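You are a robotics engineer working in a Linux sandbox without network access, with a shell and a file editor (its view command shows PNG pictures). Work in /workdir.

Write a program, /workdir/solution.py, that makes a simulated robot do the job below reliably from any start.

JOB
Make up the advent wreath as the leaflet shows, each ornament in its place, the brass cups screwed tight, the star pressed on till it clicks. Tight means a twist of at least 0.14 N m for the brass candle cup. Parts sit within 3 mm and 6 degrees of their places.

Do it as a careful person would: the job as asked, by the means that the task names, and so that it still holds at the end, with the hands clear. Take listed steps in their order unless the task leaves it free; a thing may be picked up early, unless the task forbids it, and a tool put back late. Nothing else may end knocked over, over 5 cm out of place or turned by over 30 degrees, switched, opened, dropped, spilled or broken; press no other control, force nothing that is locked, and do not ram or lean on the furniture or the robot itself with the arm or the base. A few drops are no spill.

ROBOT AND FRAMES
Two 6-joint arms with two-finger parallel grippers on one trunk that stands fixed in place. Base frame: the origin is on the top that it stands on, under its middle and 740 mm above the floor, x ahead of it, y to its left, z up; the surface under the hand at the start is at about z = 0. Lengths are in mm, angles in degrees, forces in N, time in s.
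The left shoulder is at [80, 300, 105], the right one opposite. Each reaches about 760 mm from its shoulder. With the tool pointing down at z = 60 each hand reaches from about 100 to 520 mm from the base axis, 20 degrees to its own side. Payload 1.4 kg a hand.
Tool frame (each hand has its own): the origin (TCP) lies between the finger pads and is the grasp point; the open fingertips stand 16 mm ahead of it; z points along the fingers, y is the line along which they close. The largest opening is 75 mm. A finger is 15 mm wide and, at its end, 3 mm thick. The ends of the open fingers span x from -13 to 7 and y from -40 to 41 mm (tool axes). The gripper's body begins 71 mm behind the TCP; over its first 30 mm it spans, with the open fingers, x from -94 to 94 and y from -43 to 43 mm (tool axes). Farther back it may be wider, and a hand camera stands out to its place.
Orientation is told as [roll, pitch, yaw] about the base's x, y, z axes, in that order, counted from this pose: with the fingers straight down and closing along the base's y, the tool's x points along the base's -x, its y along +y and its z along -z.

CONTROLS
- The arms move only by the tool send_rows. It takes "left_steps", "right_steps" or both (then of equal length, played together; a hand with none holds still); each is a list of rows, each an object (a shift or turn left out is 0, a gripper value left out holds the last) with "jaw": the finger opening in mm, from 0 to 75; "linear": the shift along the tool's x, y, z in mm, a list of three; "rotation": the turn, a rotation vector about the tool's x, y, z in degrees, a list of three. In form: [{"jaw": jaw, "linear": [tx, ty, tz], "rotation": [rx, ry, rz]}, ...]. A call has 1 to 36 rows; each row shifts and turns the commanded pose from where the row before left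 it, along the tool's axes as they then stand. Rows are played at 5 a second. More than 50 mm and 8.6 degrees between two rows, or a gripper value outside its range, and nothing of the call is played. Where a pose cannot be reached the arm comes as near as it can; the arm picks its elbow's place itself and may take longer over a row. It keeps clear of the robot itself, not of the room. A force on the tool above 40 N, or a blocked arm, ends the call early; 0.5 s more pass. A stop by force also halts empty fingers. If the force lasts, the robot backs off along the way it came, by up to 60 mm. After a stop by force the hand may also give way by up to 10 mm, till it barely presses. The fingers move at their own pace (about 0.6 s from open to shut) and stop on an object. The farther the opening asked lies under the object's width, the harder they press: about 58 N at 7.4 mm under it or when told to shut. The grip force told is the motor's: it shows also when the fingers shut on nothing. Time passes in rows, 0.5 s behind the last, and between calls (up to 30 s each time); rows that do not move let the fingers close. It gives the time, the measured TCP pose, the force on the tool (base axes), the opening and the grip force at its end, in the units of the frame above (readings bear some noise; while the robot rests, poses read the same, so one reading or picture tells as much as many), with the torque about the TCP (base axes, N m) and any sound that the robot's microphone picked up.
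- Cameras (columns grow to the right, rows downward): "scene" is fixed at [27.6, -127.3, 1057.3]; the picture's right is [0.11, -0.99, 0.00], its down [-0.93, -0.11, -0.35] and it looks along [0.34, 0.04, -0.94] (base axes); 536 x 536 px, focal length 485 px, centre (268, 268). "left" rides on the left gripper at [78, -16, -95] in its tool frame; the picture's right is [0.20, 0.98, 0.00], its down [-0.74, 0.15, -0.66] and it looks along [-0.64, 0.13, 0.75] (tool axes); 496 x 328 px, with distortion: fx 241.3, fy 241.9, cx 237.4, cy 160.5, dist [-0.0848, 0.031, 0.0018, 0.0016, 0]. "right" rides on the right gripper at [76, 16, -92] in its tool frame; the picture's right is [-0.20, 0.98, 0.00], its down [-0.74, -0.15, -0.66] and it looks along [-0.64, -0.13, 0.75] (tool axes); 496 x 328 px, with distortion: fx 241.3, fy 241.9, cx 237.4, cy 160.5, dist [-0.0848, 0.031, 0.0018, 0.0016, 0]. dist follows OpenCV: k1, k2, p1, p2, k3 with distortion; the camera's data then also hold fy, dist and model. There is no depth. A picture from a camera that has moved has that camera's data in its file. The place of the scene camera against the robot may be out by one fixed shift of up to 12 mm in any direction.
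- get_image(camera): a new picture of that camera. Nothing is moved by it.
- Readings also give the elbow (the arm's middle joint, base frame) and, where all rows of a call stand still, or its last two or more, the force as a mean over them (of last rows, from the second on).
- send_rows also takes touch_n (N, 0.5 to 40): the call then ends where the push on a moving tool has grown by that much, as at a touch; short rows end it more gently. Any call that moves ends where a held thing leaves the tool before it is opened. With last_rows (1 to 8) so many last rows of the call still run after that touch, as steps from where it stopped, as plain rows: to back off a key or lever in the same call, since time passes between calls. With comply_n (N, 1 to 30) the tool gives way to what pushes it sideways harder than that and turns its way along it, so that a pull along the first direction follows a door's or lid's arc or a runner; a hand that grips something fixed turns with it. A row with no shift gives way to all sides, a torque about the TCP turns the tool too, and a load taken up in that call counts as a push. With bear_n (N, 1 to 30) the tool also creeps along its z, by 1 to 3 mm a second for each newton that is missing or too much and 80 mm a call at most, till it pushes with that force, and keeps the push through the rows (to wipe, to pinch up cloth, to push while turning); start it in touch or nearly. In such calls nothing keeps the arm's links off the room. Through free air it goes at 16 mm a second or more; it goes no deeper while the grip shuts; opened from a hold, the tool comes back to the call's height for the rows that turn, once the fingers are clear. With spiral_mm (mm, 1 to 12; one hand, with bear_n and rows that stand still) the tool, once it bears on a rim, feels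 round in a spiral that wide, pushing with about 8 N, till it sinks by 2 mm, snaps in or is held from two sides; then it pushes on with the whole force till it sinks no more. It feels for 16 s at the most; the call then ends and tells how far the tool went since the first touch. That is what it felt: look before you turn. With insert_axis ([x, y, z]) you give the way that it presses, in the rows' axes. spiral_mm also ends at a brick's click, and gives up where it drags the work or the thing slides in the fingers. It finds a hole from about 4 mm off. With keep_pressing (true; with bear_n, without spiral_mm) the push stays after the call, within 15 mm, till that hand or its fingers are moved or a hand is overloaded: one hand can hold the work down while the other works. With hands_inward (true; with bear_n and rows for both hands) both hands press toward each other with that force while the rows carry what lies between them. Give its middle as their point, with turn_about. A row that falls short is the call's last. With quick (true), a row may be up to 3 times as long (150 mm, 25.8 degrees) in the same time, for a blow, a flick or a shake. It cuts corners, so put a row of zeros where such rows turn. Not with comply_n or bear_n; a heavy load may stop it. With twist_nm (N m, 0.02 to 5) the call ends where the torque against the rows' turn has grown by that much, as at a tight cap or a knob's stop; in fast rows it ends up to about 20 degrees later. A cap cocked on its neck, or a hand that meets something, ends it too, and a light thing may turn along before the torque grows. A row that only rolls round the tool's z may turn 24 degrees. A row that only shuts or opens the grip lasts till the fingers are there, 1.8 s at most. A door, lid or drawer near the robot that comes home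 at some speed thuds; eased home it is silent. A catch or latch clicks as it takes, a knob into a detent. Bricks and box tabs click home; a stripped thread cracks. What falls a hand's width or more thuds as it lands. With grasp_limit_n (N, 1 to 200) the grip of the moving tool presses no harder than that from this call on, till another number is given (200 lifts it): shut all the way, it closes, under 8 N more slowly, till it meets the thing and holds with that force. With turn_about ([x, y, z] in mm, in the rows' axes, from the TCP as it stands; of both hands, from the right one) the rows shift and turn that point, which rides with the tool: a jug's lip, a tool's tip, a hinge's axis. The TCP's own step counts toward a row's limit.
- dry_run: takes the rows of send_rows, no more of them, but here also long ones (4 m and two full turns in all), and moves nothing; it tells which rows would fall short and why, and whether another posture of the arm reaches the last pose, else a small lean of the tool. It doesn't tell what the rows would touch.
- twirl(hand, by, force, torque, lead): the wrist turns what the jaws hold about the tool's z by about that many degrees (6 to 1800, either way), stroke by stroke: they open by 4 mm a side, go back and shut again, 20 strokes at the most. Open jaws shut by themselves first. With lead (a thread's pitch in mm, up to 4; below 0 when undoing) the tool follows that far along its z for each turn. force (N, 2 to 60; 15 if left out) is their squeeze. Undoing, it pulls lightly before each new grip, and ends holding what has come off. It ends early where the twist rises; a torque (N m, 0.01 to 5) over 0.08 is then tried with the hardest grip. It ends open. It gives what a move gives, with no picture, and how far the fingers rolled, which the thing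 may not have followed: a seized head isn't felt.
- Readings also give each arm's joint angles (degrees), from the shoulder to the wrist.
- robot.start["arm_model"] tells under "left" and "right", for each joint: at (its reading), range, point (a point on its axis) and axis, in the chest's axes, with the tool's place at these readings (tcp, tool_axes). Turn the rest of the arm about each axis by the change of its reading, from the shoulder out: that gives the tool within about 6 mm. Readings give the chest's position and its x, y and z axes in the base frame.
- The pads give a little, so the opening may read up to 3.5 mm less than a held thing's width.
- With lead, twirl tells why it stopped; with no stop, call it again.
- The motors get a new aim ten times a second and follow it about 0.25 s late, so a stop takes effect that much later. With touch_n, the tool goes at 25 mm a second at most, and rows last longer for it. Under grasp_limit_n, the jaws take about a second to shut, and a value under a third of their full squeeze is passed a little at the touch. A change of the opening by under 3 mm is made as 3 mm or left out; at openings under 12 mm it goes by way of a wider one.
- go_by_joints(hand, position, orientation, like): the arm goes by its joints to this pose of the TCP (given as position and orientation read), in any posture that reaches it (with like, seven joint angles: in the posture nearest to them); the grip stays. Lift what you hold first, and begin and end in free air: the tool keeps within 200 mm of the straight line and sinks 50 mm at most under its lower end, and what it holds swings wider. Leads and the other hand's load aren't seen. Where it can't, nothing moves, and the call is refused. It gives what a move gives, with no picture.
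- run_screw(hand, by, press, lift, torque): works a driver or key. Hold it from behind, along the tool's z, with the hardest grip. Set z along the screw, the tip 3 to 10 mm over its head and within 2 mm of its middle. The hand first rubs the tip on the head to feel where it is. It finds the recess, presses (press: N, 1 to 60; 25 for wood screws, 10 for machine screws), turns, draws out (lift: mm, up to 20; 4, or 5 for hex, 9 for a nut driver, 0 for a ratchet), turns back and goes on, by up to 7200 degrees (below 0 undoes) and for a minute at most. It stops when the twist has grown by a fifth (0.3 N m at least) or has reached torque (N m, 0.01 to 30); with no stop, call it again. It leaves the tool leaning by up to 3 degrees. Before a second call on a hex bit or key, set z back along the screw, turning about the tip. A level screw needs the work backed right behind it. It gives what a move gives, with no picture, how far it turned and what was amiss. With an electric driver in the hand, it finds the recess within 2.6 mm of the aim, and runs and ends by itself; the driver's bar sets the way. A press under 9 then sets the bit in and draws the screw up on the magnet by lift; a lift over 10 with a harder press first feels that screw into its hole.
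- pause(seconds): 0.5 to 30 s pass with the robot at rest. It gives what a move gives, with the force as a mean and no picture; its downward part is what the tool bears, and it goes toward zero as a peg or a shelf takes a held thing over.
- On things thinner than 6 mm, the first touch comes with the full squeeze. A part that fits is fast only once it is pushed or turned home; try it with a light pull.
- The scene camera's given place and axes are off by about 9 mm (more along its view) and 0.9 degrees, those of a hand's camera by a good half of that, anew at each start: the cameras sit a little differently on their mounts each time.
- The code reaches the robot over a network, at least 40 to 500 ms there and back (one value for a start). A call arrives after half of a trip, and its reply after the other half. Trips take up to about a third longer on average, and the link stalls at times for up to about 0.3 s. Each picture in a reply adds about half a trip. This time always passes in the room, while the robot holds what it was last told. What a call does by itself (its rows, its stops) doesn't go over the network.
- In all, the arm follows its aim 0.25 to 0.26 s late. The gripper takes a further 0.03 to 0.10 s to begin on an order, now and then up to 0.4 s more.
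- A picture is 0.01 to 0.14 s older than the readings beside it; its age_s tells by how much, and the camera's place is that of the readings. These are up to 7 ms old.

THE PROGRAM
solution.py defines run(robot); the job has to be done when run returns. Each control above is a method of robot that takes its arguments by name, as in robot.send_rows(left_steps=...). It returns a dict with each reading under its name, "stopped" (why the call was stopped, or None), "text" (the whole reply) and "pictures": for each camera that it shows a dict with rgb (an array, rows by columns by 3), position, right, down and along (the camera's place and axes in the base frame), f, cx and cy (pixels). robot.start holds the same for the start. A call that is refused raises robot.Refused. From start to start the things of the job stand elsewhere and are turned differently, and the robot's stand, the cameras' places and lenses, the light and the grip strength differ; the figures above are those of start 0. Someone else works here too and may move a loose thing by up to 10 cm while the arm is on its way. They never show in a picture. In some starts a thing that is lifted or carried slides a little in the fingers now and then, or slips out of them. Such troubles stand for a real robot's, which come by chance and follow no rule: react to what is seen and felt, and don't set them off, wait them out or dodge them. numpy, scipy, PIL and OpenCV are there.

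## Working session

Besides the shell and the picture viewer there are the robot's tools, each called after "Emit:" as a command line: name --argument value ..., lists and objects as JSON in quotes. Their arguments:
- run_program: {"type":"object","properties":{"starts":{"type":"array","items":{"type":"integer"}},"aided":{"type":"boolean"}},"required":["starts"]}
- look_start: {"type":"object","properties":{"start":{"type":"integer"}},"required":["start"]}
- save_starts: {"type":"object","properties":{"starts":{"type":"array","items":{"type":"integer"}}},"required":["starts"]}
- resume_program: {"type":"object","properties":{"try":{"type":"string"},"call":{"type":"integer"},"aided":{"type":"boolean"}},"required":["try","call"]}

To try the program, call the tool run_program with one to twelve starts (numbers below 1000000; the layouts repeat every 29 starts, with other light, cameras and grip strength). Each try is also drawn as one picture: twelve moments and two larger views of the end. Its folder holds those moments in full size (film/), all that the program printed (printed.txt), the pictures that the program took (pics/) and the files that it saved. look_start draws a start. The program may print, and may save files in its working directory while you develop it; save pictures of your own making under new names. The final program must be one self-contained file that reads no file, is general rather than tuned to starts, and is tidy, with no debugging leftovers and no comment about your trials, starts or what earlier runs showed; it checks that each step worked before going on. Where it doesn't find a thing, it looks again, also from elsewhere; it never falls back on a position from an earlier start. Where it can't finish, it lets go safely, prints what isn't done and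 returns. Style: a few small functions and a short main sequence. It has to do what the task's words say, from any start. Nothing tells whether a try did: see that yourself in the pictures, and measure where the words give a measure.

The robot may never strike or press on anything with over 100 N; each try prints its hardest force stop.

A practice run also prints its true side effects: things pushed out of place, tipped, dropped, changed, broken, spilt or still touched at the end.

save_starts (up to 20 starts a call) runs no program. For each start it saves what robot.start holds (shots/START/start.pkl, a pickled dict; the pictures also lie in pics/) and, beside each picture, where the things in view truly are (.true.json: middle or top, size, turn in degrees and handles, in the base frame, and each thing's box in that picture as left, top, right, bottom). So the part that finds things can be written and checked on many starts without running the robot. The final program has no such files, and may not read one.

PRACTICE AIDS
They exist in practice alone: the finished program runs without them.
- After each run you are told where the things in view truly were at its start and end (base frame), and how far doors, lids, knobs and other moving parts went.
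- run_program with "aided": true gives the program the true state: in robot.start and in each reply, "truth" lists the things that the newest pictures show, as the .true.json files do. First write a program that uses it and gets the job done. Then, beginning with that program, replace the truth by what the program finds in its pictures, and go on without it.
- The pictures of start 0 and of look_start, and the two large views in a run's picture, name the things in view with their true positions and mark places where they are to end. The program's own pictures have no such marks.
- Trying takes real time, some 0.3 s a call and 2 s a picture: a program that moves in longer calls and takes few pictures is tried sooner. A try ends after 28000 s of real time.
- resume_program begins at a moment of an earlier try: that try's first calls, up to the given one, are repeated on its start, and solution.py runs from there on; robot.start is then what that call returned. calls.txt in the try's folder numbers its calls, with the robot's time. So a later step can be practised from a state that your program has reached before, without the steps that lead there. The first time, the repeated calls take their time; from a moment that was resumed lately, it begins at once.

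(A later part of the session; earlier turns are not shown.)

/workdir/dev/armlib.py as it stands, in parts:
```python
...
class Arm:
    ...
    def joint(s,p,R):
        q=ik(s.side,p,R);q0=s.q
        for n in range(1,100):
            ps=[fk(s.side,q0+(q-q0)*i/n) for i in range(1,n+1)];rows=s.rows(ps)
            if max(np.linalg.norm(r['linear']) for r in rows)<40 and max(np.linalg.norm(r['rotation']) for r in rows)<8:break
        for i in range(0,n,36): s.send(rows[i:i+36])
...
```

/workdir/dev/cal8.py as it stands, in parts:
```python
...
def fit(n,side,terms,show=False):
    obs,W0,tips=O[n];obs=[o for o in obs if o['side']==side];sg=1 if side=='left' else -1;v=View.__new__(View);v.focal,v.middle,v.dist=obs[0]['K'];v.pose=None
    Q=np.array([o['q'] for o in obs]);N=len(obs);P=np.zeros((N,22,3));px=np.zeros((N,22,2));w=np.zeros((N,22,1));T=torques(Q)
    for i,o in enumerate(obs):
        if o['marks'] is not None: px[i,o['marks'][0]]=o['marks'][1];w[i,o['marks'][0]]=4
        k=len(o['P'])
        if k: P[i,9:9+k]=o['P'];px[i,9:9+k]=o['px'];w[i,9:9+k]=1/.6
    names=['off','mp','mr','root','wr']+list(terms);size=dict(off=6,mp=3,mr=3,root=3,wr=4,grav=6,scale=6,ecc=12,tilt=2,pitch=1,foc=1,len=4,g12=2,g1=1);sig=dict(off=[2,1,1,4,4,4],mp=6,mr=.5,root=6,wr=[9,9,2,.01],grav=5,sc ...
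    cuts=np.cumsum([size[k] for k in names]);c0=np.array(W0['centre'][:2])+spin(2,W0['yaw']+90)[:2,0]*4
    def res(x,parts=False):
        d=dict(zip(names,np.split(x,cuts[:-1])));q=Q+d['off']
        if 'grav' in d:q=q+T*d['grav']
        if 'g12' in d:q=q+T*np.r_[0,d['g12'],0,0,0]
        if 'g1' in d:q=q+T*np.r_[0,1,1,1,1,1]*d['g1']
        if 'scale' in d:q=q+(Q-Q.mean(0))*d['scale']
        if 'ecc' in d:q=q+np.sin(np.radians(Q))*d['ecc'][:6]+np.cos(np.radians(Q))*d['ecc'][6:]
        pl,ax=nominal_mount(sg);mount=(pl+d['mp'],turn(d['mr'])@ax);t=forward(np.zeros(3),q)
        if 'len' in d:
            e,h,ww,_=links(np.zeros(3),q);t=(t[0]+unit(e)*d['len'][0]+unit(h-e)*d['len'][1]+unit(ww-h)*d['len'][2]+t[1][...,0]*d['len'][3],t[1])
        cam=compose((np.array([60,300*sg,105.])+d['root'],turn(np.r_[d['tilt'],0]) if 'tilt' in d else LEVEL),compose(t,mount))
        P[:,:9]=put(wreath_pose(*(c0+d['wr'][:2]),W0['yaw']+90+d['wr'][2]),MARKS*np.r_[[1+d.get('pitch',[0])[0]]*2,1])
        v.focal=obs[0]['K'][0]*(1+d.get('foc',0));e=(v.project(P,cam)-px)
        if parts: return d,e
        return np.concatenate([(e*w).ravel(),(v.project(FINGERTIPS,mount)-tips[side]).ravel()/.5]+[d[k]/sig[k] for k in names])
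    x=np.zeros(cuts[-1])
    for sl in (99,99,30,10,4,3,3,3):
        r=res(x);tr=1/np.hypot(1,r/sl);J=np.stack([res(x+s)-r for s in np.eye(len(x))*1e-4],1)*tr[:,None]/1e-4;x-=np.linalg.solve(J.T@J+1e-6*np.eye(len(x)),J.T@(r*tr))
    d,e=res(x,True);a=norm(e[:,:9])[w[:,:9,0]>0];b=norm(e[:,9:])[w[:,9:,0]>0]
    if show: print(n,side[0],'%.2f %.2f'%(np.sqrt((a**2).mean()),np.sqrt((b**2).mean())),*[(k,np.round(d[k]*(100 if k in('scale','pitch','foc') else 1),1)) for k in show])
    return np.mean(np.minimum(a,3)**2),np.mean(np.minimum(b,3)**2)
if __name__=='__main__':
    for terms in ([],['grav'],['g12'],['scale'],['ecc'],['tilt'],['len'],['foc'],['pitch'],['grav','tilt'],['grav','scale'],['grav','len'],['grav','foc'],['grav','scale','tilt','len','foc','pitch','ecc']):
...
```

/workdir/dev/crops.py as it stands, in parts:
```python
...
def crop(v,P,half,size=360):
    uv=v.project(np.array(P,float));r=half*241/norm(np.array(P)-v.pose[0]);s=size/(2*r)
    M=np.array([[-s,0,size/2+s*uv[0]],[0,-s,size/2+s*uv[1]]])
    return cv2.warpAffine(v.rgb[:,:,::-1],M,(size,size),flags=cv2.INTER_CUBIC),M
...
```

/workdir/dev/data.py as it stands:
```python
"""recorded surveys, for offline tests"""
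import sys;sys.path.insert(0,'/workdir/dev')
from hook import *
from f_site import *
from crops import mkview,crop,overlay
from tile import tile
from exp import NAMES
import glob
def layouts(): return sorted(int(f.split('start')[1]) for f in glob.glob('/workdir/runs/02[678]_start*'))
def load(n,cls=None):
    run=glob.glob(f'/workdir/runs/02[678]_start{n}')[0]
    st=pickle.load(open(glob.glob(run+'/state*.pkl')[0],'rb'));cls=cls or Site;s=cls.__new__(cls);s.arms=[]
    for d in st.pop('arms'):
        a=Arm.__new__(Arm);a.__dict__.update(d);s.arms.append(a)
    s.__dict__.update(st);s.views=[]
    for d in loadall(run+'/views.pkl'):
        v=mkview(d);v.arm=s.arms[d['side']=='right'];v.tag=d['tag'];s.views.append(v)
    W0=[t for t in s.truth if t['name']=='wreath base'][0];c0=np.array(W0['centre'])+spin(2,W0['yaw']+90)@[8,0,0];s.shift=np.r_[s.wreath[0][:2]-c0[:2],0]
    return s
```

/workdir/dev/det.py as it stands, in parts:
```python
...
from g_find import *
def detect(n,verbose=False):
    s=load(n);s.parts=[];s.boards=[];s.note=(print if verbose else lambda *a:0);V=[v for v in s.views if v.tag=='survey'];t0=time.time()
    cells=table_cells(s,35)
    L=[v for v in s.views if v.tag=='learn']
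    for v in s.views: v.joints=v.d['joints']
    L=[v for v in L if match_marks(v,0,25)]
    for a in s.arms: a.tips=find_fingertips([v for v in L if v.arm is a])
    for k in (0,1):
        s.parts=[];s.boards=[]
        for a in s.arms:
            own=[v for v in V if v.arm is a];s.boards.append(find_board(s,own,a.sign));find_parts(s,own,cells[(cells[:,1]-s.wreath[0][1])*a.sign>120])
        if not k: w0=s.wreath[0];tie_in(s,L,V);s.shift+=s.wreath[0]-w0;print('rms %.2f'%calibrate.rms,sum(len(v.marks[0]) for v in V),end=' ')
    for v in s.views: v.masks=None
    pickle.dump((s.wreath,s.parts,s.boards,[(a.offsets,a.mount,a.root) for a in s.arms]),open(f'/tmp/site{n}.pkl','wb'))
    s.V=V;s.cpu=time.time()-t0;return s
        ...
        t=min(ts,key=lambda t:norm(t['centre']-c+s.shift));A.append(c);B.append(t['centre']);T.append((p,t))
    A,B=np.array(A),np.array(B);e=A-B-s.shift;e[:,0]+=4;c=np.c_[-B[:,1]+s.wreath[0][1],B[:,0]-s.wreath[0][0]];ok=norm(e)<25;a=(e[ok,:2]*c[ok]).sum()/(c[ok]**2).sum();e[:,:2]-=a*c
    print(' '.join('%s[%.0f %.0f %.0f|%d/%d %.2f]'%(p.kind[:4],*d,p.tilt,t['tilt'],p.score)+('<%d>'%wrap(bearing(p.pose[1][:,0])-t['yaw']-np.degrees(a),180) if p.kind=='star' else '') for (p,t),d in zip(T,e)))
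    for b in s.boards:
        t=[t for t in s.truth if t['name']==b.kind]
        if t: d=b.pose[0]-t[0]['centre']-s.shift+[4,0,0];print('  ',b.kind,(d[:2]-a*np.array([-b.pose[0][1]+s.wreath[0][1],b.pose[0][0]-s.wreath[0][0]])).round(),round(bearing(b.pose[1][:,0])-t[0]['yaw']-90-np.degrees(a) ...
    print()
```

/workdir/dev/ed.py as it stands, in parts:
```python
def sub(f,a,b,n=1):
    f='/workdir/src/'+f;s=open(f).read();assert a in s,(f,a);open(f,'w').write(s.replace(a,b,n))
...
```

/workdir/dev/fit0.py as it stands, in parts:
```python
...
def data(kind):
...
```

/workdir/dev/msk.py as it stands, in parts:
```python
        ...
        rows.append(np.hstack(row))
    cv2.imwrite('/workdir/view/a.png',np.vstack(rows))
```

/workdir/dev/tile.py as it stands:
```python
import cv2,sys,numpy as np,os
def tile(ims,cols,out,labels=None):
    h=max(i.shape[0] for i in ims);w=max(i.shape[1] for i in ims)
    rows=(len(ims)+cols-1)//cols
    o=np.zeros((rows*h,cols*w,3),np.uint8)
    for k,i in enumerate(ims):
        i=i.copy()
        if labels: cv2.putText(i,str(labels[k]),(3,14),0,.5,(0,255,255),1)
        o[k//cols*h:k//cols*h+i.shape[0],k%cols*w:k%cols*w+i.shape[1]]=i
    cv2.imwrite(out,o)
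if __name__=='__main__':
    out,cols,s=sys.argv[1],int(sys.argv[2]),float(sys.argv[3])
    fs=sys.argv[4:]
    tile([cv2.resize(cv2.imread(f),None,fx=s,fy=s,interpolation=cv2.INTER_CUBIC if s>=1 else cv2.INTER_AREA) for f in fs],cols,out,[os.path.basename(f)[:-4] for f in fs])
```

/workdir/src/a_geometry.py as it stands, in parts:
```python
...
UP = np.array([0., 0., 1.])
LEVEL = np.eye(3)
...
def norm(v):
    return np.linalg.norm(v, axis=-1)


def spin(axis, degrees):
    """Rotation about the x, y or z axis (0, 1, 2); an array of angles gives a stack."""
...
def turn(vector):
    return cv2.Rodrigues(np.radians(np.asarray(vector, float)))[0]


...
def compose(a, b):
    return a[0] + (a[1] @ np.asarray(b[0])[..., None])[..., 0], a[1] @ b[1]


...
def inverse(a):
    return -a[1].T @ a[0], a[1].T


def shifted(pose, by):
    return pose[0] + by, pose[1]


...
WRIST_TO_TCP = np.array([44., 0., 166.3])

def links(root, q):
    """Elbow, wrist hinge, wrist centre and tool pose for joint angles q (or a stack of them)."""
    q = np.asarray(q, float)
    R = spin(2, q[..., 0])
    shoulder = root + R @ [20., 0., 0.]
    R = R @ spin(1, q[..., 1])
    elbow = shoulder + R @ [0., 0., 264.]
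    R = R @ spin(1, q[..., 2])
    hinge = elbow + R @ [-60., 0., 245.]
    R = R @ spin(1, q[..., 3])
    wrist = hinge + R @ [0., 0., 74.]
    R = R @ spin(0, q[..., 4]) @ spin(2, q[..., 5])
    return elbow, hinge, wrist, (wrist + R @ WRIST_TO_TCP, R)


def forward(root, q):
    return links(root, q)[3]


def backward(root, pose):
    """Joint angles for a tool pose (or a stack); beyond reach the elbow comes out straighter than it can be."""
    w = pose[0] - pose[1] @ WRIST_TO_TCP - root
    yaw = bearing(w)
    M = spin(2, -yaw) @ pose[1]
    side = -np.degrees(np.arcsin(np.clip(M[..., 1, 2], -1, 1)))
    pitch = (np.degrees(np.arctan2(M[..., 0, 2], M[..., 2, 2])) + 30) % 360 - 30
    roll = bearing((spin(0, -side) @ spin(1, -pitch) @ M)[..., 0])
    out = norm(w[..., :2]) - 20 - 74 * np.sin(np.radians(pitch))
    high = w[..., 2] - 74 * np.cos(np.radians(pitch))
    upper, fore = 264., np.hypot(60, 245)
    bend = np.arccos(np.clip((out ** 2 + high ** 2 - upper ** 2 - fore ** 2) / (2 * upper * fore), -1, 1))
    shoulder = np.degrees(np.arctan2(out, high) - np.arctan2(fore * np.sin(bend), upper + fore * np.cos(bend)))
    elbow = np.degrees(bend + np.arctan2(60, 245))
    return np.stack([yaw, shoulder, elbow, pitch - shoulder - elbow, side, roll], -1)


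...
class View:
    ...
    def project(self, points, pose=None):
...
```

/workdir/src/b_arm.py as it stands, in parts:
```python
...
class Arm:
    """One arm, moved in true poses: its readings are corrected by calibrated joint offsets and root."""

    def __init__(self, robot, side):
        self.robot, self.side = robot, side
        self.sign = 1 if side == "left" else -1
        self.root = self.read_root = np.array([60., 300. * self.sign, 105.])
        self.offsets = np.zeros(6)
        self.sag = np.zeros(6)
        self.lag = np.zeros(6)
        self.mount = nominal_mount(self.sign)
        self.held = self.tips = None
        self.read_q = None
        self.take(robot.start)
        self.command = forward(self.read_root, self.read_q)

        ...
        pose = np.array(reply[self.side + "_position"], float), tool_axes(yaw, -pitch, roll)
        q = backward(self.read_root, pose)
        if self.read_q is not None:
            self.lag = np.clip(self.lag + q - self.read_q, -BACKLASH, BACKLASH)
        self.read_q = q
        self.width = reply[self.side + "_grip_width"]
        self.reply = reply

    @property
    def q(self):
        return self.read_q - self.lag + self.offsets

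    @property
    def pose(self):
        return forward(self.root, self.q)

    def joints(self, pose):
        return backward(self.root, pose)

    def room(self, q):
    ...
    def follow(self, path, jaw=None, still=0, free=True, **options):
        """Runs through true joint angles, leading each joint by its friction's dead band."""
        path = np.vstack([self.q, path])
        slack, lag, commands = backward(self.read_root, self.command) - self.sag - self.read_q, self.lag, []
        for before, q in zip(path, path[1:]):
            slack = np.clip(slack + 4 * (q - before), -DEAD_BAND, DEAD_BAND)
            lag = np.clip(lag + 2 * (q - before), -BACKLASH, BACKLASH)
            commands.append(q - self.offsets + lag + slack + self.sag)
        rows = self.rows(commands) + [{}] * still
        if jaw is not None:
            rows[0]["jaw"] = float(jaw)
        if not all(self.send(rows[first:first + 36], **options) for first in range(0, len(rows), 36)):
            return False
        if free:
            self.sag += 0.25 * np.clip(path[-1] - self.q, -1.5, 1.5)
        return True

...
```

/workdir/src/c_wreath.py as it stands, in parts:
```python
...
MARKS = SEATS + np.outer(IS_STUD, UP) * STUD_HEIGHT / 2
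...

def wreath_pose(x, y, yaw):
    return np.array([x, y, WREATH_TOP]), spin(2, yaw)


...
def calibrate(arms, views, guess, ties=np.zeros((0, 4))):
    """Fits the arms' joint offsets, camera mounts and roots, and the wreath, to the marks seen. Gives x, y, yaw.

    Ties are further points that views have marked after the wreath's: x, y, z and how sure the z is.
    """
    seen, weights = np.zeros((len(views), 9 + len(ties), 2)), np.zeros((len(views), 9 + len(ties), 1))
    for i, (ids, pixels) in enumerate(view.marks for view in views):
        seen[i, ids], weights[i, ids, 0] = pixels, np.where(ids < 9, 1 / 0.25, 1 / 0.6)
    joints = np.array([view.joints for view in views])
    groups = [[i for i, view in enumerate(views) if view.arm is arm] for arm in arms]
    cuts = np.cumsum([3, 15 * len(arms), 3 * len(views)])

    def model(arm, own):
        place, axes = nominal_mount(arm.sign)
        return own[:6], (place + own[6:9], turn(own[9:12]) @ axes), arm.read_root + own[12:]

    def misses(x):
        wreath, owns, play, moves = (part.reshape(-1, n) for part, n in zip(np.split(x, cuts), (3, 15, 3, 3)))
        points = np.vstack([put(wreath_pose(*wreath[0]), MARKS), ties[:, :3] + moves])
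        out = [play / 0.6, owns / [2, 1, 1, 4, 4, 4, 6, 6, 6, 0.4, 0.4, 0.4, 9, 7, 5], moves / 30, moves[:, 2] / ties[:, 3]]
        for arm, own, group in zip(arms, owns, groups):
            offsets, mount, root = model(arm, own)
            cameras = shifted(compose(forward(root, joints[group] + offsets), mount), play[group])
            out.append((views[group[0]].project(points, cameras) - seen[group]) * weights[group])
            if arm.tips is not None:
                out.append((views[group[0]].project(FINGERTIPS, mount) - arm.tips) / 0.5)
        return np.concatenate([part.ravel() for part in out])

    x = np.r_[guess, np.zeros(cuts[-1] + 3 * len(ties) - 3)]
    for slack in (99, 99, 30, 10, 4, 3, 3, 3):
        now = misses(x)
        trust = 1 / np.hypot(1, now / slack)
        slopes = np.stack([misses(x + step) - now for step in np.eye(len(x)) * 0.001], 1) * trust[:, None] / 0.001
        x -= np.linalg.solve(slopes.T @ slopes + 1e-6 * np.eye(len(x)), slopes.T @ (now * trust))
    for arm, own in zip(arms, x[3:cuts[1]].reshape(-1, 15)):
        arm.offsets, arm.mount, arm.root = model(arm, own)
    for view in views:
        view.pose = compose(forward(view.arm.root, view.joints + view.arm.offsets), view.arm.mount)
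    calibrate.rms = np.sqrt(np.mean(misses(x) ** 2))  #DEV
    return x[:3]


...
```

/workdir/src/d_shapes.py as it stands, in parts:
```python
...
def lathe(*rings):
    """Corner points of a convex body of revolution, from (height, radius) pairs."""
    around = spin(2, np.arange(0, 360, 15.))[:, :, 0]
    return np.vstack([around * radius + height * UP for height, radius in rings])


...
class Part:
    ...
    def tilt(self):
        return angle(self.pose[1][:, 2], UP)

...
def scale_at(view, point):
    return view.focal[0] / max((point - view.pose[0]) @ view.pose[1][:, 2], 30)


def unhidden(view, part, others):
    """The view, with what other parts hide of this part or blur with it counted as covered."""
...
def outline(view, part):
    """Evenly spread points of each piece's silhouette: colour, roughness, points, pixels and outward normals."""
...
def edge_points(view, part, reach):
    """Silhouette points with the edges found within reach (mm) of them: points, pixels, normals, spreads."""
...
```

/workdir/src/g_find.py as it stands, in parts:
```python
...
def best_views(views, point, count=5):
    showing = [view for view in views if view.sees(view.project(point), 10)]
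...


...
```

```bash
cd /workdir; export OMP_NUM_THREADS=1 OPENBLAS_NUM_THREADS=1; cat > /tmp/t.py <<'E'
import sys;sys.path.insert(0,'/workdir/dev')
from cal8 import *
for n in O:
    for s in ('left','right'): fit(n,s,['grav','tilt'],['tilt','grav','root','wr'])
for terms in (['grav','tilt','scale'],['grav','tilt','ecc'],['grav','tilt','len'],['grav','tilt','foc'],['grav','tilt','pitch'],['tilt','ecc'],['tilt','scale'],['tilt','g12'],['tilt','g1']):
    r=np.array([fit(n,s,terms) for n in O for s in('left','right')]);print(terms,np.sqrt(r.mean(0)),np.sqrt(r.max(0)))
E
python /tmp/t.py | sed 's/array//g'
```

```text
0 l 0.28 0.84 ('tilt', ([-0.4, -0.7])) ('grav', ([0. , 0.3, 1.2, 2.3, 9.2, 0.5])) ('root', ([-8.5,  0.7, -0.4])) ('wr', ([ 4.9, -0.1,  0.4,  0. ]))
0 r 0.30 0.78 ('tilt', ([-0.1, -0.2])) ('grav', ([ 0. ,  0.4,  1.3, -0. ,  9.6,  2.5])) ('root', ([10.8, -4.1, -2.4])) ('wr', ([ 5.5, -0.3,  0.6,  0. ]))
1 l 0.52 1.08 ('tilt', ([-0.1, -0.9])) ('grav', ([ 0. ,  0.1, -0.7,  3.4,  7.8, -4.3])) ('root', ([-0.3,  2.7,  0.1])) ('wr', ([ 5.3,  0.2, -0.2,  0. ]))
1 r 0.25 0.91 ('tilt', ([-0. , -1.4])) ('grav', ([0. , 0.5, 1.5, 2.8, 8.9, 0.8])) ('root', ([11.8,  1.6, -3.6])) ('wr', ([ 5.3, -0.5,  0.2,  0. ]))
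2 l 0.54 1.43 ('tilt', ([-0.1, -0.8])) ('grav', ([ 0. ,  0.3, -0.9,  4.4,  7.9, -0.7])) ('root', ([ 3.9, -0.3, -2.5])) ('wr', ([ 4.7, -0.4,  0.2,  0. ]))
2 r 0.31 0.83 ('tilt', ([-0.2, -1.3])) ('grav', ([ 0. , -0.1, -1. ,  0.1,  6.6, -2.3])) ('root', ([-1. , -0.2, -0.2])) ('wr', ([ 4.5, -0.7,  0.3,  0. ]))
5 l 0.30 0.91 ('tilt', ([-0.1, -1.1])) ('grav', ([ 0. ,  0.2, -1.3,  5.7,  8.1, -2.8])) ('root', ([ 7.2,  3.1, -3.1])) ('wr', ([4.6, 0.7, 0.4, 0. ]))
5 r 0.28 0.98 ('tilt', ([-0.3, -0.8])) ('grav', ([ 0. ,  0.3,  1. , -1.5, 10.4, -0.7])) ('root', ([-1.7, -1.9, -0.3])) ('wr', ([5.1, 0.1, 0.4, 0. ]))
6 l 0.45 1.11 ('tilt', ([ 0.3, -0.5])) ('grav', ([ 0. ,  0.3, -0.1,  2.2,  5.1, -0.5])) ('root', ([10.6, -0.6, -4.7])) ('wr', ([ 4.6, -0.1, -0.4,  0. ]))
6 r 0.32 0.87 ('tilt', ([-0.2, -0.8])) ('grav', ([ 0. ,  0.4,  1.4,  3.6,  8.4, -6.2])) ('root', ([-0.3, -3.2, -0.4])) ('wr', ([ 4.6, -0.3, -0.3,  0. ]))
14 l 0.43 0.96 ('tilt', ([-0. , -0.7])) ('grav', ([0. , 0.6, 0.6, 4.3, 9.4, 1.4])) ('root', ([-14.6,   0.1,   4.2])) ('wr', ([ 4.6, -0.3,  0. ,  0. ]))
14 r 0.60 1.13 ('tilt', ([-1.1, -1.6])) ('grav', ([ 0. ,  0.1, -3.5,  5.9,  6.3,  1.8])) ('root', ([-12. ,  -9.9,   1.9])) ('wr', ([4.1, 0.5, 0.1, 0. ]))
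17 l 0.30 1.09 ('tilt', ([-0.3, -0.9])) ('grav', ([ 0. ,  0.1,  1.3,  2.6, 11.5, -1.9])) ('root', ([ 2.6, -0.4, -1.8])) ('wr', ([ 4. , -0.5,  0.3,  0. ]))
17 r 0.30 1.01 ('tilt', ([-0.3, -1.1])) ('grav', ([ 0. ,  0.1, -0.1,  1.7,  8.7,  1.1])) ('root', ([-0.8, -2.9, -0.9])) ('wr', ([ 5. , -0.5,  0.5,  0. ]))
23 l 0.40 1.16 ('tilt', ([ 0.1, -1.3])) ('grav', ([ 0. ,  0.3, -1.5,  4. , 12.6,  7.5])) ('root', ([-17.1,  -0. ,  -2.6])) ('wr', ([ 4.2,  0.8, -0.6,  0. ]))
23 r 0.35 0.82 ('tilt', ([-0. , -0.9])) ('grav', ([ 0. ,  0.3,  0.7,  3.5, 10.1, -0.3])) ('root', ([3.5, 2.2, 0.2])) ('wr', ([ 4.7,  0. , -0.4,  0. ]))
24 l 0.35 0.85 ('tilt', ([-0.2, -1. ])) ('grav', ([ 0. ,  0.5, -0. ,  5. ,  6.6, -1.4])) ('root', ([-0. ,  1.1, -0.6])) ('wr', ([ 5.6, -1.3,  0.2,  0. ]))
24 r 0.30 1.02 ('tilt', ([-0.6, -0.6])) ('grav', ([ 0. ,  0.2,  5.7, -1.8,  3.8,  0.1])) ('root', ([-2.1, -1.5, -4.9])) ('wr', ([ 5.4, -0.5,  0.4,  0. ]))
25 l 0.42 1.15 ('tilt', ([-0.1, -0.6])) ('grav', ([ 0. ,  0.2, -2.7,  5.4,  6.3,  5.4])) ('root', ([ 7. , -2.3,  1.5])) ('wr', ([ 5.2, -1.1, -0.3,  0. ]))
25 r 0.29 0.74 ('tilt', ([-0. , -0.9])) ('grav', ([ 0. ,  0.5,  1.7,  0.2,  7.9, -2.6])) ('root', ([-9.4, -2.3,  1.6])) ('wr', ([ 5.4, -1.7,  0. ,  0. ]))
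['grav', 'tilt', 'scale'] [0.35 0.97] [0.55 1.26]
['grav', 'tilt', 'ecc'] [0.31 0.93] [0.46 1.15]
['grav', 'tilt', 'len'] [0.36 0.97] [0.57 1.23]
['grav', 'tilt', 'foc'] [0.37 0.98] [0.58 1.17]
['grav', 'tilt', 'pitch'] [0.37 0.94] [0.59 1.16]
['tilt', 'ecc'] [0.34 0.94] [0.51 1.15]
['tilt', 'scale'] [0.38 0.97] [0.6  1.15]
['tilt', 'g12'] [0.41 1.02] [0.67 1.24]
['tilt', 'g1'] [0.42 1.01] [0.67 1.16]
```

```bash
cd /workdir; export OMP_NUM_THREADS=1 OPENBLAS_NUM_THREADS=1; python - <<'E'
s=open('dev/cal8.py').read()
s=s.replace("g12=2,g1=1)","g12=2,g1=1,bf=2,mz=1,k1=1,pp=2,tz=1)").replace("g12=5,g1=5)","g12=5,g1=5,bf=5,mz=5,k1=.05,pp=3,tz=5)").replace("grav=5,","grav=10,")
s=s.replace("        cam=compose(","""        if 'bf' in d:
            B=spin(0,-d['bf'][0]*T[:,1]*np.sin(np.radians(Q[:,0])))@spin(1,d['bf'][1]*T[:,1]*np.cos(np.radians(Q[:,0])));t=compose((-105*UP,B),shifted(t,105*UP))
        v.dist=obs[0]['K'][2]+np.r_[d.get('k1',[0])[0],0,0,0,0];v.middle=obs[0]['K'][1]+d.get('pp',0)
        cam=compose(""").replace("[2]),MARKS*","[2]),UP*d.get('mz',[0])[0]+MARKS*").replace("[:2,0]*4","[:2,0]*8.5")
s=s.replace("        if k: P[i,9:9+k]=o['P'];px[i,9:9+k]=o['px'];w[i,9:9+k]=1/.6","        if k: P[i,9:9+k]=o['P'];px[i,9:9+k]=o['px'];w[i,9:9+k,0]=(np.array(o['P'])[:,2]<49.5)/.5")
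s=s.replace("    return np.mean(np.minimum(a,3)**2),np.mean(np.minimum(b,3)**2)","    return np.mean(np.minimum(a,3)**2),np.mean(np.minimum(b,3)**2),d")
s=s[:s.index("if __name__")]+'''
def test(terms):
    R=[fit(n,s,terms) for n in O for s in('left','right')];r=np.array([x[:2] for x in R]);print(terms,np.sqrt(r.mean(0)),np.sqrt(r.max(0)))
    for k in terms+['off','mp','mr','root']*(len(terms)>3):
        v=np.array([x[2][k] for x in R])*(100 if k in('scale','pitch','foc','k1') else 1);print('     ',k,v[::2].mean(0),v[1::2].mean(0),'sd',v.std(0))
'''
open('dev/cal8.py','w').write(s)
E
cat > /tmp/t.py <<'E'
import sys;sys.path.insert(0,'/workdir/dev')
from cal8 import *
for terms in (['grav'],['grav','tilt'],['grav','bf'],['grav','mz'],['grav','mz','pitch'],['grav','k1','foc','pp'],['grav','tilt','bf','mz','pitch'],['grav','tilt','mz','pitch','k1','foc','pp','len','scale']): test(terms)
E
python /tmp/t.py | sed 's/array//g'
```

```text
['grav'] [0.48 1.02] [0.79 2.62]
      grav [0.   0.31 0.71 2.08 7.16 0.85] [0.   0.25 1.37 2.09 6.84 4.1 ] sd [0.   0.27 2.17 2.91 2.21 9.94]
['grav', 'tilt'] [0.36 0.65] [0.57 1.39]
      grav [ 0.    0.3   0.02  3.43  8.26 -2.32] [ 0.    0.2   0.67  1.67  7.9  -0.99] sd [0.   0.2  1.87 2.24 1.83 6.69]
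      tilt [ 0.28 -0.8 ] [-0.27 -0.93] sd [0.4  0.33]
['grav', 'bf'] [0.42 0.9 ] [0.69 2.17]
      grav [ 0.    0.34  0.54  2.7   7.1  -5.48] [ 0.    0.31  0.37  2.31  6.74 -0.76] sd [0.   0.37 1.38 1.96 2.41 9.04]
      bf [ 0.35 -0.65] [ 0.44 -0.71] sd [0.32 0.55]
['grav', 'mz'] [0.48 0.92] [0.78 2.24]
      grav [0.   0.33 0.5  2.39 7.03 0.8 ] [0.   0.25 1.28 2.13 6.86 3.76] sd [0.   0.27 2.14 2.81 2.18 9.24]
      mz [0.77] [0.58] sd [1.34]
['grav', 'mz', 'pitch'] [0.48 0.91] [0.78 2.25]
      grav [0.   0.34 0.51 2.4  7.14 0.56] [0.   0.36 1.42 2.21 7.81 2.8 ] sd [0.   0.25 2.11 2.74 2.1  9.23]
      mz [0.8] [0.77] sd [1.26]
      pitch [-0.05] [-0.24] sd [0.16]
['grav', 'k1', 'foc', 'pp'] [0.47 0.98] [0.76 2.62]
      grav [0.   0.32 0.73 2.2  7.01 0.87] [0.   0.22 1.4  1.76 6.27 2.93] sd [0.   0.31 2.09 2.48 2.62 9.23]
      k1 [0.1] [-0.04] sd [0.17]
      foc [-0.18] [-0.38] sd [0.34]
      pp [0.18 0.01] [-0.24 -0.75] sd [0.54 1.22]
      off [ 0.08 -0.08  0.05 -0.24  0.39  1.3 ] [-0.19  0.02 -0.6   0.05 -0.92  0.19] sd [0.5  0.79 1.2  1.98 1.91 2.18]
      mp [-0.48 -0.88 -2.07] [-0.33  0.81 -2.09] sd [4.14 3.64 5.43]
      mr [-0.04  0.17 -0.06] [ 0.2  -0.   -0.03] sd [0.24 0.34 0.23]
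      root [ 0.77 -0.38  0.7 ] [ 1.14 -2.11 -0.73] sd [8.09 3.59 2.26]
['grav', 'tilt', 'bf', 'mz', 'pitch'] [0.34 0.66] [0.5  1.52]
      grav [ 0.    0.47  0.4   3.    8.26 -1.96] [ 0.    0.72  0.27  2.54  8.85 -0.74] sd [0.   0.74 1.76 2.66 1.7  7.03]
      tilt [ 0.3  -0.84] [-0.27 -0.89] sd [0.42 0.34]
      bf [-0.2  -0.12] [-0.45 -0.54] sd [0.66 0.86]
      mz [0.01] [0.05] sd [0.63]
      pitch [-0.1] [-0.29] sd [0.31]
      off [ 0.09  0.22 -0.03 -0.11  0.51  1.37] [-0.33  0.18  0.24 -0.25 -1.05  0.15] sd [0.55 0.43 0.91 2.03 1.99 2.19]
      mp [-0.94 -0.74 -1.97] [-0.71  0.62 -2.52] sd [3.88 3.64 5.4 ]
      mr [ 0.06  0.28 -0.11] [ 0.07  0.03 -0.01] sd [0.22 0.34 0.18]
      root [-0.5  -0.28 -0.59] [ 0.   -1.19 -0.83] sd [8.05 2.63 1.81]
['grav', 'tilt', 'mz', 'pitch', 'k1', 'foc', 'pp', 'len', 'scale'] [0.3  0.59] [0.47 1.35]
      grav [0.   0.68 0.71 2.32 5.11 0.85] [ 0.    0.05  0.43  0.1   5.81 -1.59] sd [0.   0.96 3.14 3.72 5.07 4.22]
      tilt [ 0.27 -0.83] [-0.48 -0.76] sd [0.54 0.24]
      mz [-0.1] [-0.07] sd [0.68]
      pitch [-0.1] [-0.11] sd [0.33]
      k1 [-0.01] [-0.17] sd [0.17]
      foc [-0.12] [-0.26] sd [0.37]
      pp [-0.14 -0.01] [-0.24 -0.04] sd [0.54 1.01]
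      len [ 0.52 -0.12 -0.38  0.03] [-0.19  0.12 -0.5  -0.02] sd [2.47 1.4  2.42 0.71]
      scale [ 0.09 -0.7  -0.25  0.04 -0.3   0.01] [ 0.25  0.16 -0.11 -0.28 -0.07 -0.03] sd [0.44 1.19 0.92 0.92 0.67 0.06]
      off [ 0.04 -0.09  0.06 -0.23  0.49  1.35] [-0.34 -0.08 -0.01  0.14 -1.05  0.16] sd [0.57 0.55 0.68 1.92 1.98 2.2 ]
      mp [-1.1  -0.71 -1.57] [-0.91  0.58 -2.05] sd [3.83 3.61 5.4 ]
      mr [ 0.09  0.23 -0.08] [ 0.12 -0.03  0.02] sd [0.2  0.34 0.26]
      root [-0.14 -0.16 -0.83] [ 0.49 -0.55 -2.4 ] sd [7.95 1.96 2.54]
```

```bash
cd /workdir/src; PYTHONPATH=/workdir/dev python - <<'E'
from ed import *
import re
sub('a_geometry.py','''def links(root, q):''','''def links(base, q):''')
sub('a_geometry.py','''    R = spin(2, q[..., 0])
    shoulder = root + R''','''    R = base[1] @ spin(2, q[..., 0])
    shoulder = base[0] + R''')
sub('a_geometry.py','''def forward(root, q):
    return links(root, q)[3]


def backward(root, pose):''','''def forward(base, q):
    return links(base, q)[3]


def levers(q):
    """The lever, in metres, with which the hand's weight bends each joint."""
    elbow, hinge, wrist, (tcp, axes) = links((0 * UP, LEVEL), q)
    weight, across = tcp - axes @ [35., 0., 110.], spin(2, q[..., 0])
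    roll_axes = (across @ spin(1, q[..., 1:4].sum(-1)))[..., 0], axes[..., 2]
    joints = zip((0, 0, elbow, hinge, wrist, wrist), (UP, *[across[..., 1]] * 3, *roll_axes))
    return np.stack([(np.cross(UP, weight - at) * axis).sum(-1) for at, axis in joints], -1) / 1000


def backward(base, pose):''')
sub('a_geometry.py','''    w = pose[0] - pose[1] @ WRIST_TO_TCP - root
''','''    pose = compose(inverse(base), pose)
    w = pose[0] - pose[1] @ WRIST_TO_TCP
''')
for f in ('b_arm.py','c_wreath.py','e_plan.py','f_site.py'):
    s=open(f).read();s=s.replace('read_root','read_base');s=re.sub(r'(forward|backward|links)\((self|arm|view\.arm)\.root',r'\1(\2.base',s);open(f,'w').write(s)
sub('b_arm.py','''        self.root = self.read_base = np.array([60., 300. * self.sign, 105.])
        self.offsets = np.zeros(6)
''','''        self.base = self.read_base = np.array([60., 300. * self.sign, 105.]), LEVEL
        self.offsets, self.flex = np.zeros((2, 6))
''')
sub('b_arm.py','calibrated joint offsets and root','calibrated base, joint offsets and flex')
sub('b_arm.py','''    @property
    def q(self):
        return self.read_q - self.lag + self.offsets
''','''    def error(self, q):
        return self.offsets + self.flex * levers(q)

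    @property
    def root(self):
        return self.base[0]

    @property
    def q(self):
        return self.read_q - self.lag + self.error(self.read_q)
''')
sub('b_arm.py','commands.append(q - self.offsets + lag','commands.append(q - self.error(q - self.offsets) + lag')
sub('c_wreath.py','''joint offsets, camera mounts and roots, and''','''bases, joint offsets, flex and camera mounts, and''')
sub('c_wreath.py','''        return own[:6], (place + own[6:9], turn(own[9:12]) @ axes), arm.read_base + own[12:]
''','''        base = arm.read_base[0] + own[18:21], turn([own[21] + 0.28 * arm.sign, own[22] - 0.87, 0])
        return own[:6], own[6:12] + USUAL_FLEX, (place + own[12:15], turn(own[15:18]) @ axes), base
''')
sub('c_wreath.py','''    joints = np.array([view.joints for view in views])
''','''    joints = np.array([view.joints for view in views])
    bends = levers(joints)
''')
sub('c_wreath.py','15 * len(arms)','len(SPREADS) * len(arms)')
sub('c_wreath.py','''(part.reshape(-1, n) for part, n in zip(np.split(x, cuts), (3, 15, 3, 3)))''','''(a.reshape(-1, n) for a, n in zip(np.split(x, cuts), (3, len(SPREADS), 3, 3)))''')
sub('c_wreath.py','owns / [2, 1, 1, 4, 4, 4, 6, 6, 6, 0.4, 0.4, 0.4, 9, 7, 5]','owns / SPREADS')
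sub('c_wreath.py','''            offsets, mount, root = model(arm, own)
            cameras = shifted(compose(forward(root, joints[group] + offsets), mount), play[group])''','''            offsets, flex, mount, base = model(arm, own)
            cameras = shifted(compose(forward(base, (joints + offsets + flex * bends)[group]), mount), play[group])''')
sub('c_wreath.py','''reshape(-1, 15)):
        arm.offsets, arm.mount, arm.root =''','''reshape(len(arms), -1)):
        arm.offsets, arm.flex, arm.mount, arm.base =''')
sub('c_wreath.py','view.joints + view.arm.offsets)','view.joints + view.arm.error(view.joints))')
sub('c_wreath.py','''

def wreath_pose''','''USUAL_FLEX = np.array([0, 0.6, 0.6, 2.5, 8, 0])   # degrees per metre of lever
# How far an arm may differ from its drawing: joint offsets, flex, camera place and turn, base place and tilt.
SPREADS = np.r_[1, 1, 1.2, 3, 3, 3, 0.1, 0.6, 2, 2, 1.8, 3, 5, 5, 6, 0.4, 0.4, 0.4, 9, 4, 3, 0.4, 0.35]


def wreath_pose''')
E
cd /workdir; python - <<'E'
s=open('dev/data.py').read()
s=s.replace("a=Arm.__new__(Arm);a.__dict__.update(d);s.arms.append(a)","a=Arm.__new__(Arm);r=d.pop('root',None);a.__dict__.update(d);s.arms.append(a)\n        if r is not None: a.base=(r,LEVEL);a.read_base=(d['read_root'],LEVEL);a.flex=np.zeros(6);a.tips=None")
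s=s.replace("[8,0,0]","[8.7,0,0]")
open('dev/data.py','w').write(s)
s=open('dev/det.py').read()
s=s.replace("    for k in (0,1):","    w0=s.wreath[0];s.wreath=wreath_pose(*calibrate(s.arms,L,np.r_[w0[:2],0]));s.shift+=s.wreath[0]-w0;print('rms %.2f'%calibrate.rms,end=' ')\n    for v in V: v.pose=compose(forward(v.arm.base,v.joints+v.arm.error(v.joints)),v.arm.mount)\n    for k in range(PASSES):").replace("if not k:","if k<PASSES-1:").replace("(a.offsets,a.mount,a.root)","(a.offsets,a.flex,a.mount,a.base)").replace("e[:,0]+=4;","").replace("+[4,0,0]","").replace("def detect","import os\nPASSES=int(os.environ.get('P',2))\ndef detect")
s=s.replace("    print(' '.join(","    print('rms',np.sqrt((e**2).mean(0)).round(1),end=' ');print(' '.join(").replace("for (p,t),d in zip(T,e)))","for (p,t),d in zip(T,e) if norm(d)>3.5 or p.score<.75 or abs(p.tilt-t['tilt'])>4 or p.kind=='star'),end='')")
open('dev/det.py','w').write(s)
E
export OMP_NUM_THREADS=1 OPENBLAS_NUM_THREADS=1; P=1 python dev/det.py "layouts()" > /tmp/a.txt 2>&1 & python dev/det.py "layouts()" > /tmp/b.txt 2>&1; wait; cat /tmp/a.txt /tmp/b.txt
```

```text
rms 0.55 == 0 15s missing []
rms [1.2 0.8 2.5] cand[-1 -0 4|0/0 0.83] cand[-1 -1 4|0/0 0.83] cand[-1 -0 4|0/0 0.88] cand[-1 -0 4|0/0 0.87] star[-2 -2 4|95/97 0.87]<0>   candle board [-4. -2.] 1.5   trimmings board [ 2. -4.] -1.5
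rms 0.61 == 1 14s missing []
rms [2.  0.8 1.8] cand[-2 -0 3|0/0 0.79] cand[-2 -0 3|0/0 0.88] star[-2 -1 3|89/90 0.93]<0>   candle board [-11.   4.] -2.4   trimmings board [-3. -2.] 2.1
rms 0.55 == 2 13s missing []
rms [0.8 0.7 1.9] cand[-1 -0 3|0/0 0.86] cand[-1 -0 4|0/0 0.85] star[-1 -2 1|112/114 0.90]<-1> cone[-1 -1 1|0/0 0.59]   candle board [-4.  8.] -1.6   trimmings board [-3. -0.] -4.6
rms 0.54 == 5 13s missing []
rms [2.1 2.6 2. ] cand[-0 -1 3|0/0 0.82] cand[5 8 -3|0/0 0.64] rose[1 -0 1|0/0 0.75] star[-2 -2 2|90/90 0.91]<0> cone[5 4 -3|64/0 0.72]   candle board [-2.  2.] -1.7   trimmings board [-2.  2.] -1.7
rms 0.56 == 6 16s missing []
rms [0.3 0.7 2.2] cand[-0 0 4|0/0 0.80] cand[-0 0 4|0/0 0.83] cand[-0 0 4|0/0 0.83] star[-0 -1 0|0/0 0.90]<0> cone[0 -1 -0|0/0 0.75]   candle board [-1.  1.] 0.9   trimmings board [ 0. -1.] 1.4
rms 0.69 == 14 16s missing []
rms [1.1 1.2 2.5] cand[-0 1 4|0/0 0.80] cand[-1 1 4|0/0 0.86] cand[-1 -0 4|0/0 0.83] cand[-0 -0 4|0/0 0.87] fir[-4 -1 4|0/0 0.80] star[1 -0 1|90/97 0.92]<2> cone[1 -3 -2|0/0 0.72]   candle board [2. 1.] 0.6   trimmings board [-1. -7.] 1.1
rms 0.48 == 17 14s missing []
rms [1.  0.9 2.2] cand[-1 0 4|0/0 0.83] cand[-1 0 4|0/0 0.84] star[0 -1 1|98/97 0.89]<0>   candle board [-1.  2.] 1.1   trimmings board [ 1. -0.] 1.1
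rms 0.68 == 23 15s missing []
rms [0.8 0.6 2.2] cand[-1 0 4|0/0 0.82] cand[-1 0 4|0/0 0.87] star[-0 -1 0|114/114 0.96]<0>   candle board [-1.  2.] -0.4   trimmings board [-1. -0.] -0.4
rms 0.60 == 24 14s missing []
rms [1.2 1.2 2.1] cup[-1 2 1|30/35 0.96] cand[-1 1 4|0/0 0.87] cand[-1 1 4|0/0 0.85] cand[-1 1 3|0/0 0.89] star[-1 -1 0|93/97 0.91]<0> cone[-0 1 1|0/0 0.73] blue[-2 -0 -0|0/0 0.69]   candle board [-5.  0.] 1.2   trimmings board [-6.  4.] 1.2
rms 0.58 == 25 14s missing []
rms [1.2 0.9 2.5] cand[-1 1 4|0/0 0.86] cand[-1 1 4|0/0 0.82] cand[-1 1 4|0/0 0.85] cand[-2 0 4|0/0 0.88] star[-1 -1 3|95/97 0.96]<0>   candle board [1. 3.] 0.8   trimmings board [-2. -3.] 0.8
rms 0.55 rms 0.31 55 == 0 30s missing []
rms [1.1 0.6 2. ] cand[-1 -1 4|0/0 0.83] cand[-1 -1 4|0/0 0.82] star[-2 -1 3|95/97 0.88]<0>   candle board [-4. -2.] 1.5   trimmings board [ 2. -2.] -1.5
rms 0.61 rms 0.35 63 == 1 32s missing []
rms [1.8 0.7 1.6] star[-1 -1 3|88/90 0.92]<0>   candle board [-11.   4.] -2.4   trimmings board [-3. -2.] 2.1
rms 0.55 rms 0.31 55 == 2 33s missing []
rms [1.3 0.9 1.5] star[-1 -2 0|113/114 0.92]<0> cone[-1 -1 1|0/0 0.60]   candle board [-4.  8.] -1.6   trimmings board [-5. -2.] -3.1
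rms 0.54 rms 0.30 50 == 5 25s missing []
rms [1.5 1.8 1.5] star[-2 -2 1|90/90 0.91]<0> rose[1 -0 0|0/0 0.75] cone[4 6 -1|73/0 0.73]   candle board [-2. -0.] 1.2   trimmings board [-3.  2.] -1.8
rms 0.56 rms 0.31 55 == 6 25s missing []
rms [0.3 0.6 1.8] star[-0 -1 1|0/0 0.90]<0>   candle board [-0.  1.] 0.8   trimmings board [-0.  1.] 1.3
rms 0.69 rms 0.38 55 == 14 31s missing []
rms [0.7 0.5 1.6] star[0 -0 1|92/97 0.93]<2> cone[-0 -1 -0|0/0 0.73]   candle board [-0. -1.] 0.5   trimmings board [-1. -3.] 1.0
rms 0.48 rms 0.27 58 == 17 27s missing []
rms [1.  0.5 1.7] cand[-1 -0 4|0/0 0.83] star[0 -1 0|98/97 0.90]<0>   candle board [-1. -0.] 1.1   trimmings board [ 1. -0.] 1.1
rms 0.68 rms 0.38 64 == 23 28s missing []
rms [0.6 0.5 1.7] star[-0 -0 0|114/114 0.96]<0>   candle board [0. 2.] -0.4   trimmings board [-0.  2.] -0.4
rms 0.60 rms 0.33 57 == 24 29s missing []
rms [1.1 1.1 1.7] cup[-1 2 0|30/35 0.97] star[-0 -1 1|92/97 0.91]<0> blue[-2 -0 1|0/0 0.68] cone[-0 1 1|0/0 0.75]   candle board [-7. -2.] 1.1   trimmings board [-6.  4.] 1.1
rms 0.58 rms 0.33 63 == 25 28s missing []
rms [1.3 0.7 2. ] cand[-1 1 3|0/0 0.86] cand[-2 1 3|0/0 0.88] star[-1 -0 3|93/97 0.95]<0>   candle board [1. 1.] 0.8   trimmings board [-2. -3.] 0.8
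```

```bash
cd /workdir; export OMP_NUM_THREADS=1 OPENBLAS_NUM_THREADS=1; cat > /tmp/t.py <<'E'
import sys;sys.path.insert(0,'/workdir/dev')
from data import *
from g_find import *
ims=[];S=[]
for n in (0,6,17,23):
    s=load(n);w,parts,boards,cal=pickle.load(open(f'/tmp/site{n}.pkl','rb'))
    for a,c in zip(s.arms,cal): a.offsets,a.flex,a.mount,a.base=c
    for v in s.views: v.joints=v.d['joints'];v.pose=compose(forward(v.arm.base,v.joints+v.arm.error(v.joints)),v.arm.mount)
    for p in parts:
        if p.kind=='candle':
            p.pose[0][2]=8;V=[unhidden(v,p,parts) for v in best_views(s.views,p.core,4)];S.append((V,p))
for V,p in S[::3]:
    for v in V[:2]:
        im,M=crop(v,p.pose[0]+85*UP,32,260)
        for _,_,P,px,_ in outline(v,p):
            for q in px: cv2.circle(im,tuple(np.round((M@[*q,1])*16).astype(int).tolist()),10,(255,255,0),-1,cv2.LINE_AA,4)
        ims.append(im)
tile(ims,6,'/workdir/view/a.png')
for sh in ([(89,10.5),(100,1)],[(92,10.5),(100,1)],[(94,10.5),(100,3)],[(96,10.5),(100,5)],[(99,10.5),(100,9)],[(92,10.5),(104,1)],[(92,10.5),(100,5)]):
    e=[]
    for V,p in S:
        p.shape=SHAPES['candle']=[('red',lathe((0,10.5),*sh),0)]
        for v in V:
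            P,px,nn,_=edge_points(v,p,4);k=P[:,2]>92;e+=list((((px-v.project(P))*nn).sum(1)/scale_at(v,p.core))[k])
    print(sh,len(e),np.mean(e).round(2),np.std(e).round(2))
E
python /tmp/t.py
```

```text
[(89, 10.5), (100, 1)] 1394 1.08 1.01
[(92, 10.5), (100, 1)] 1486 0.02 0.77
[(94, 10.5), (100, 3)] 1560 -0.79 0.89
[(96, 10.5), (100, 5)] 1600 -1.57 1.3
[(99, 10.5), (100, 9)] 1052 -1.51 1.61
[(92, 10.5), (104, 1)] 1530 -0.35 0.89
[(92, 10.5), (100, 5)] 1529 -0.43 0.88
```

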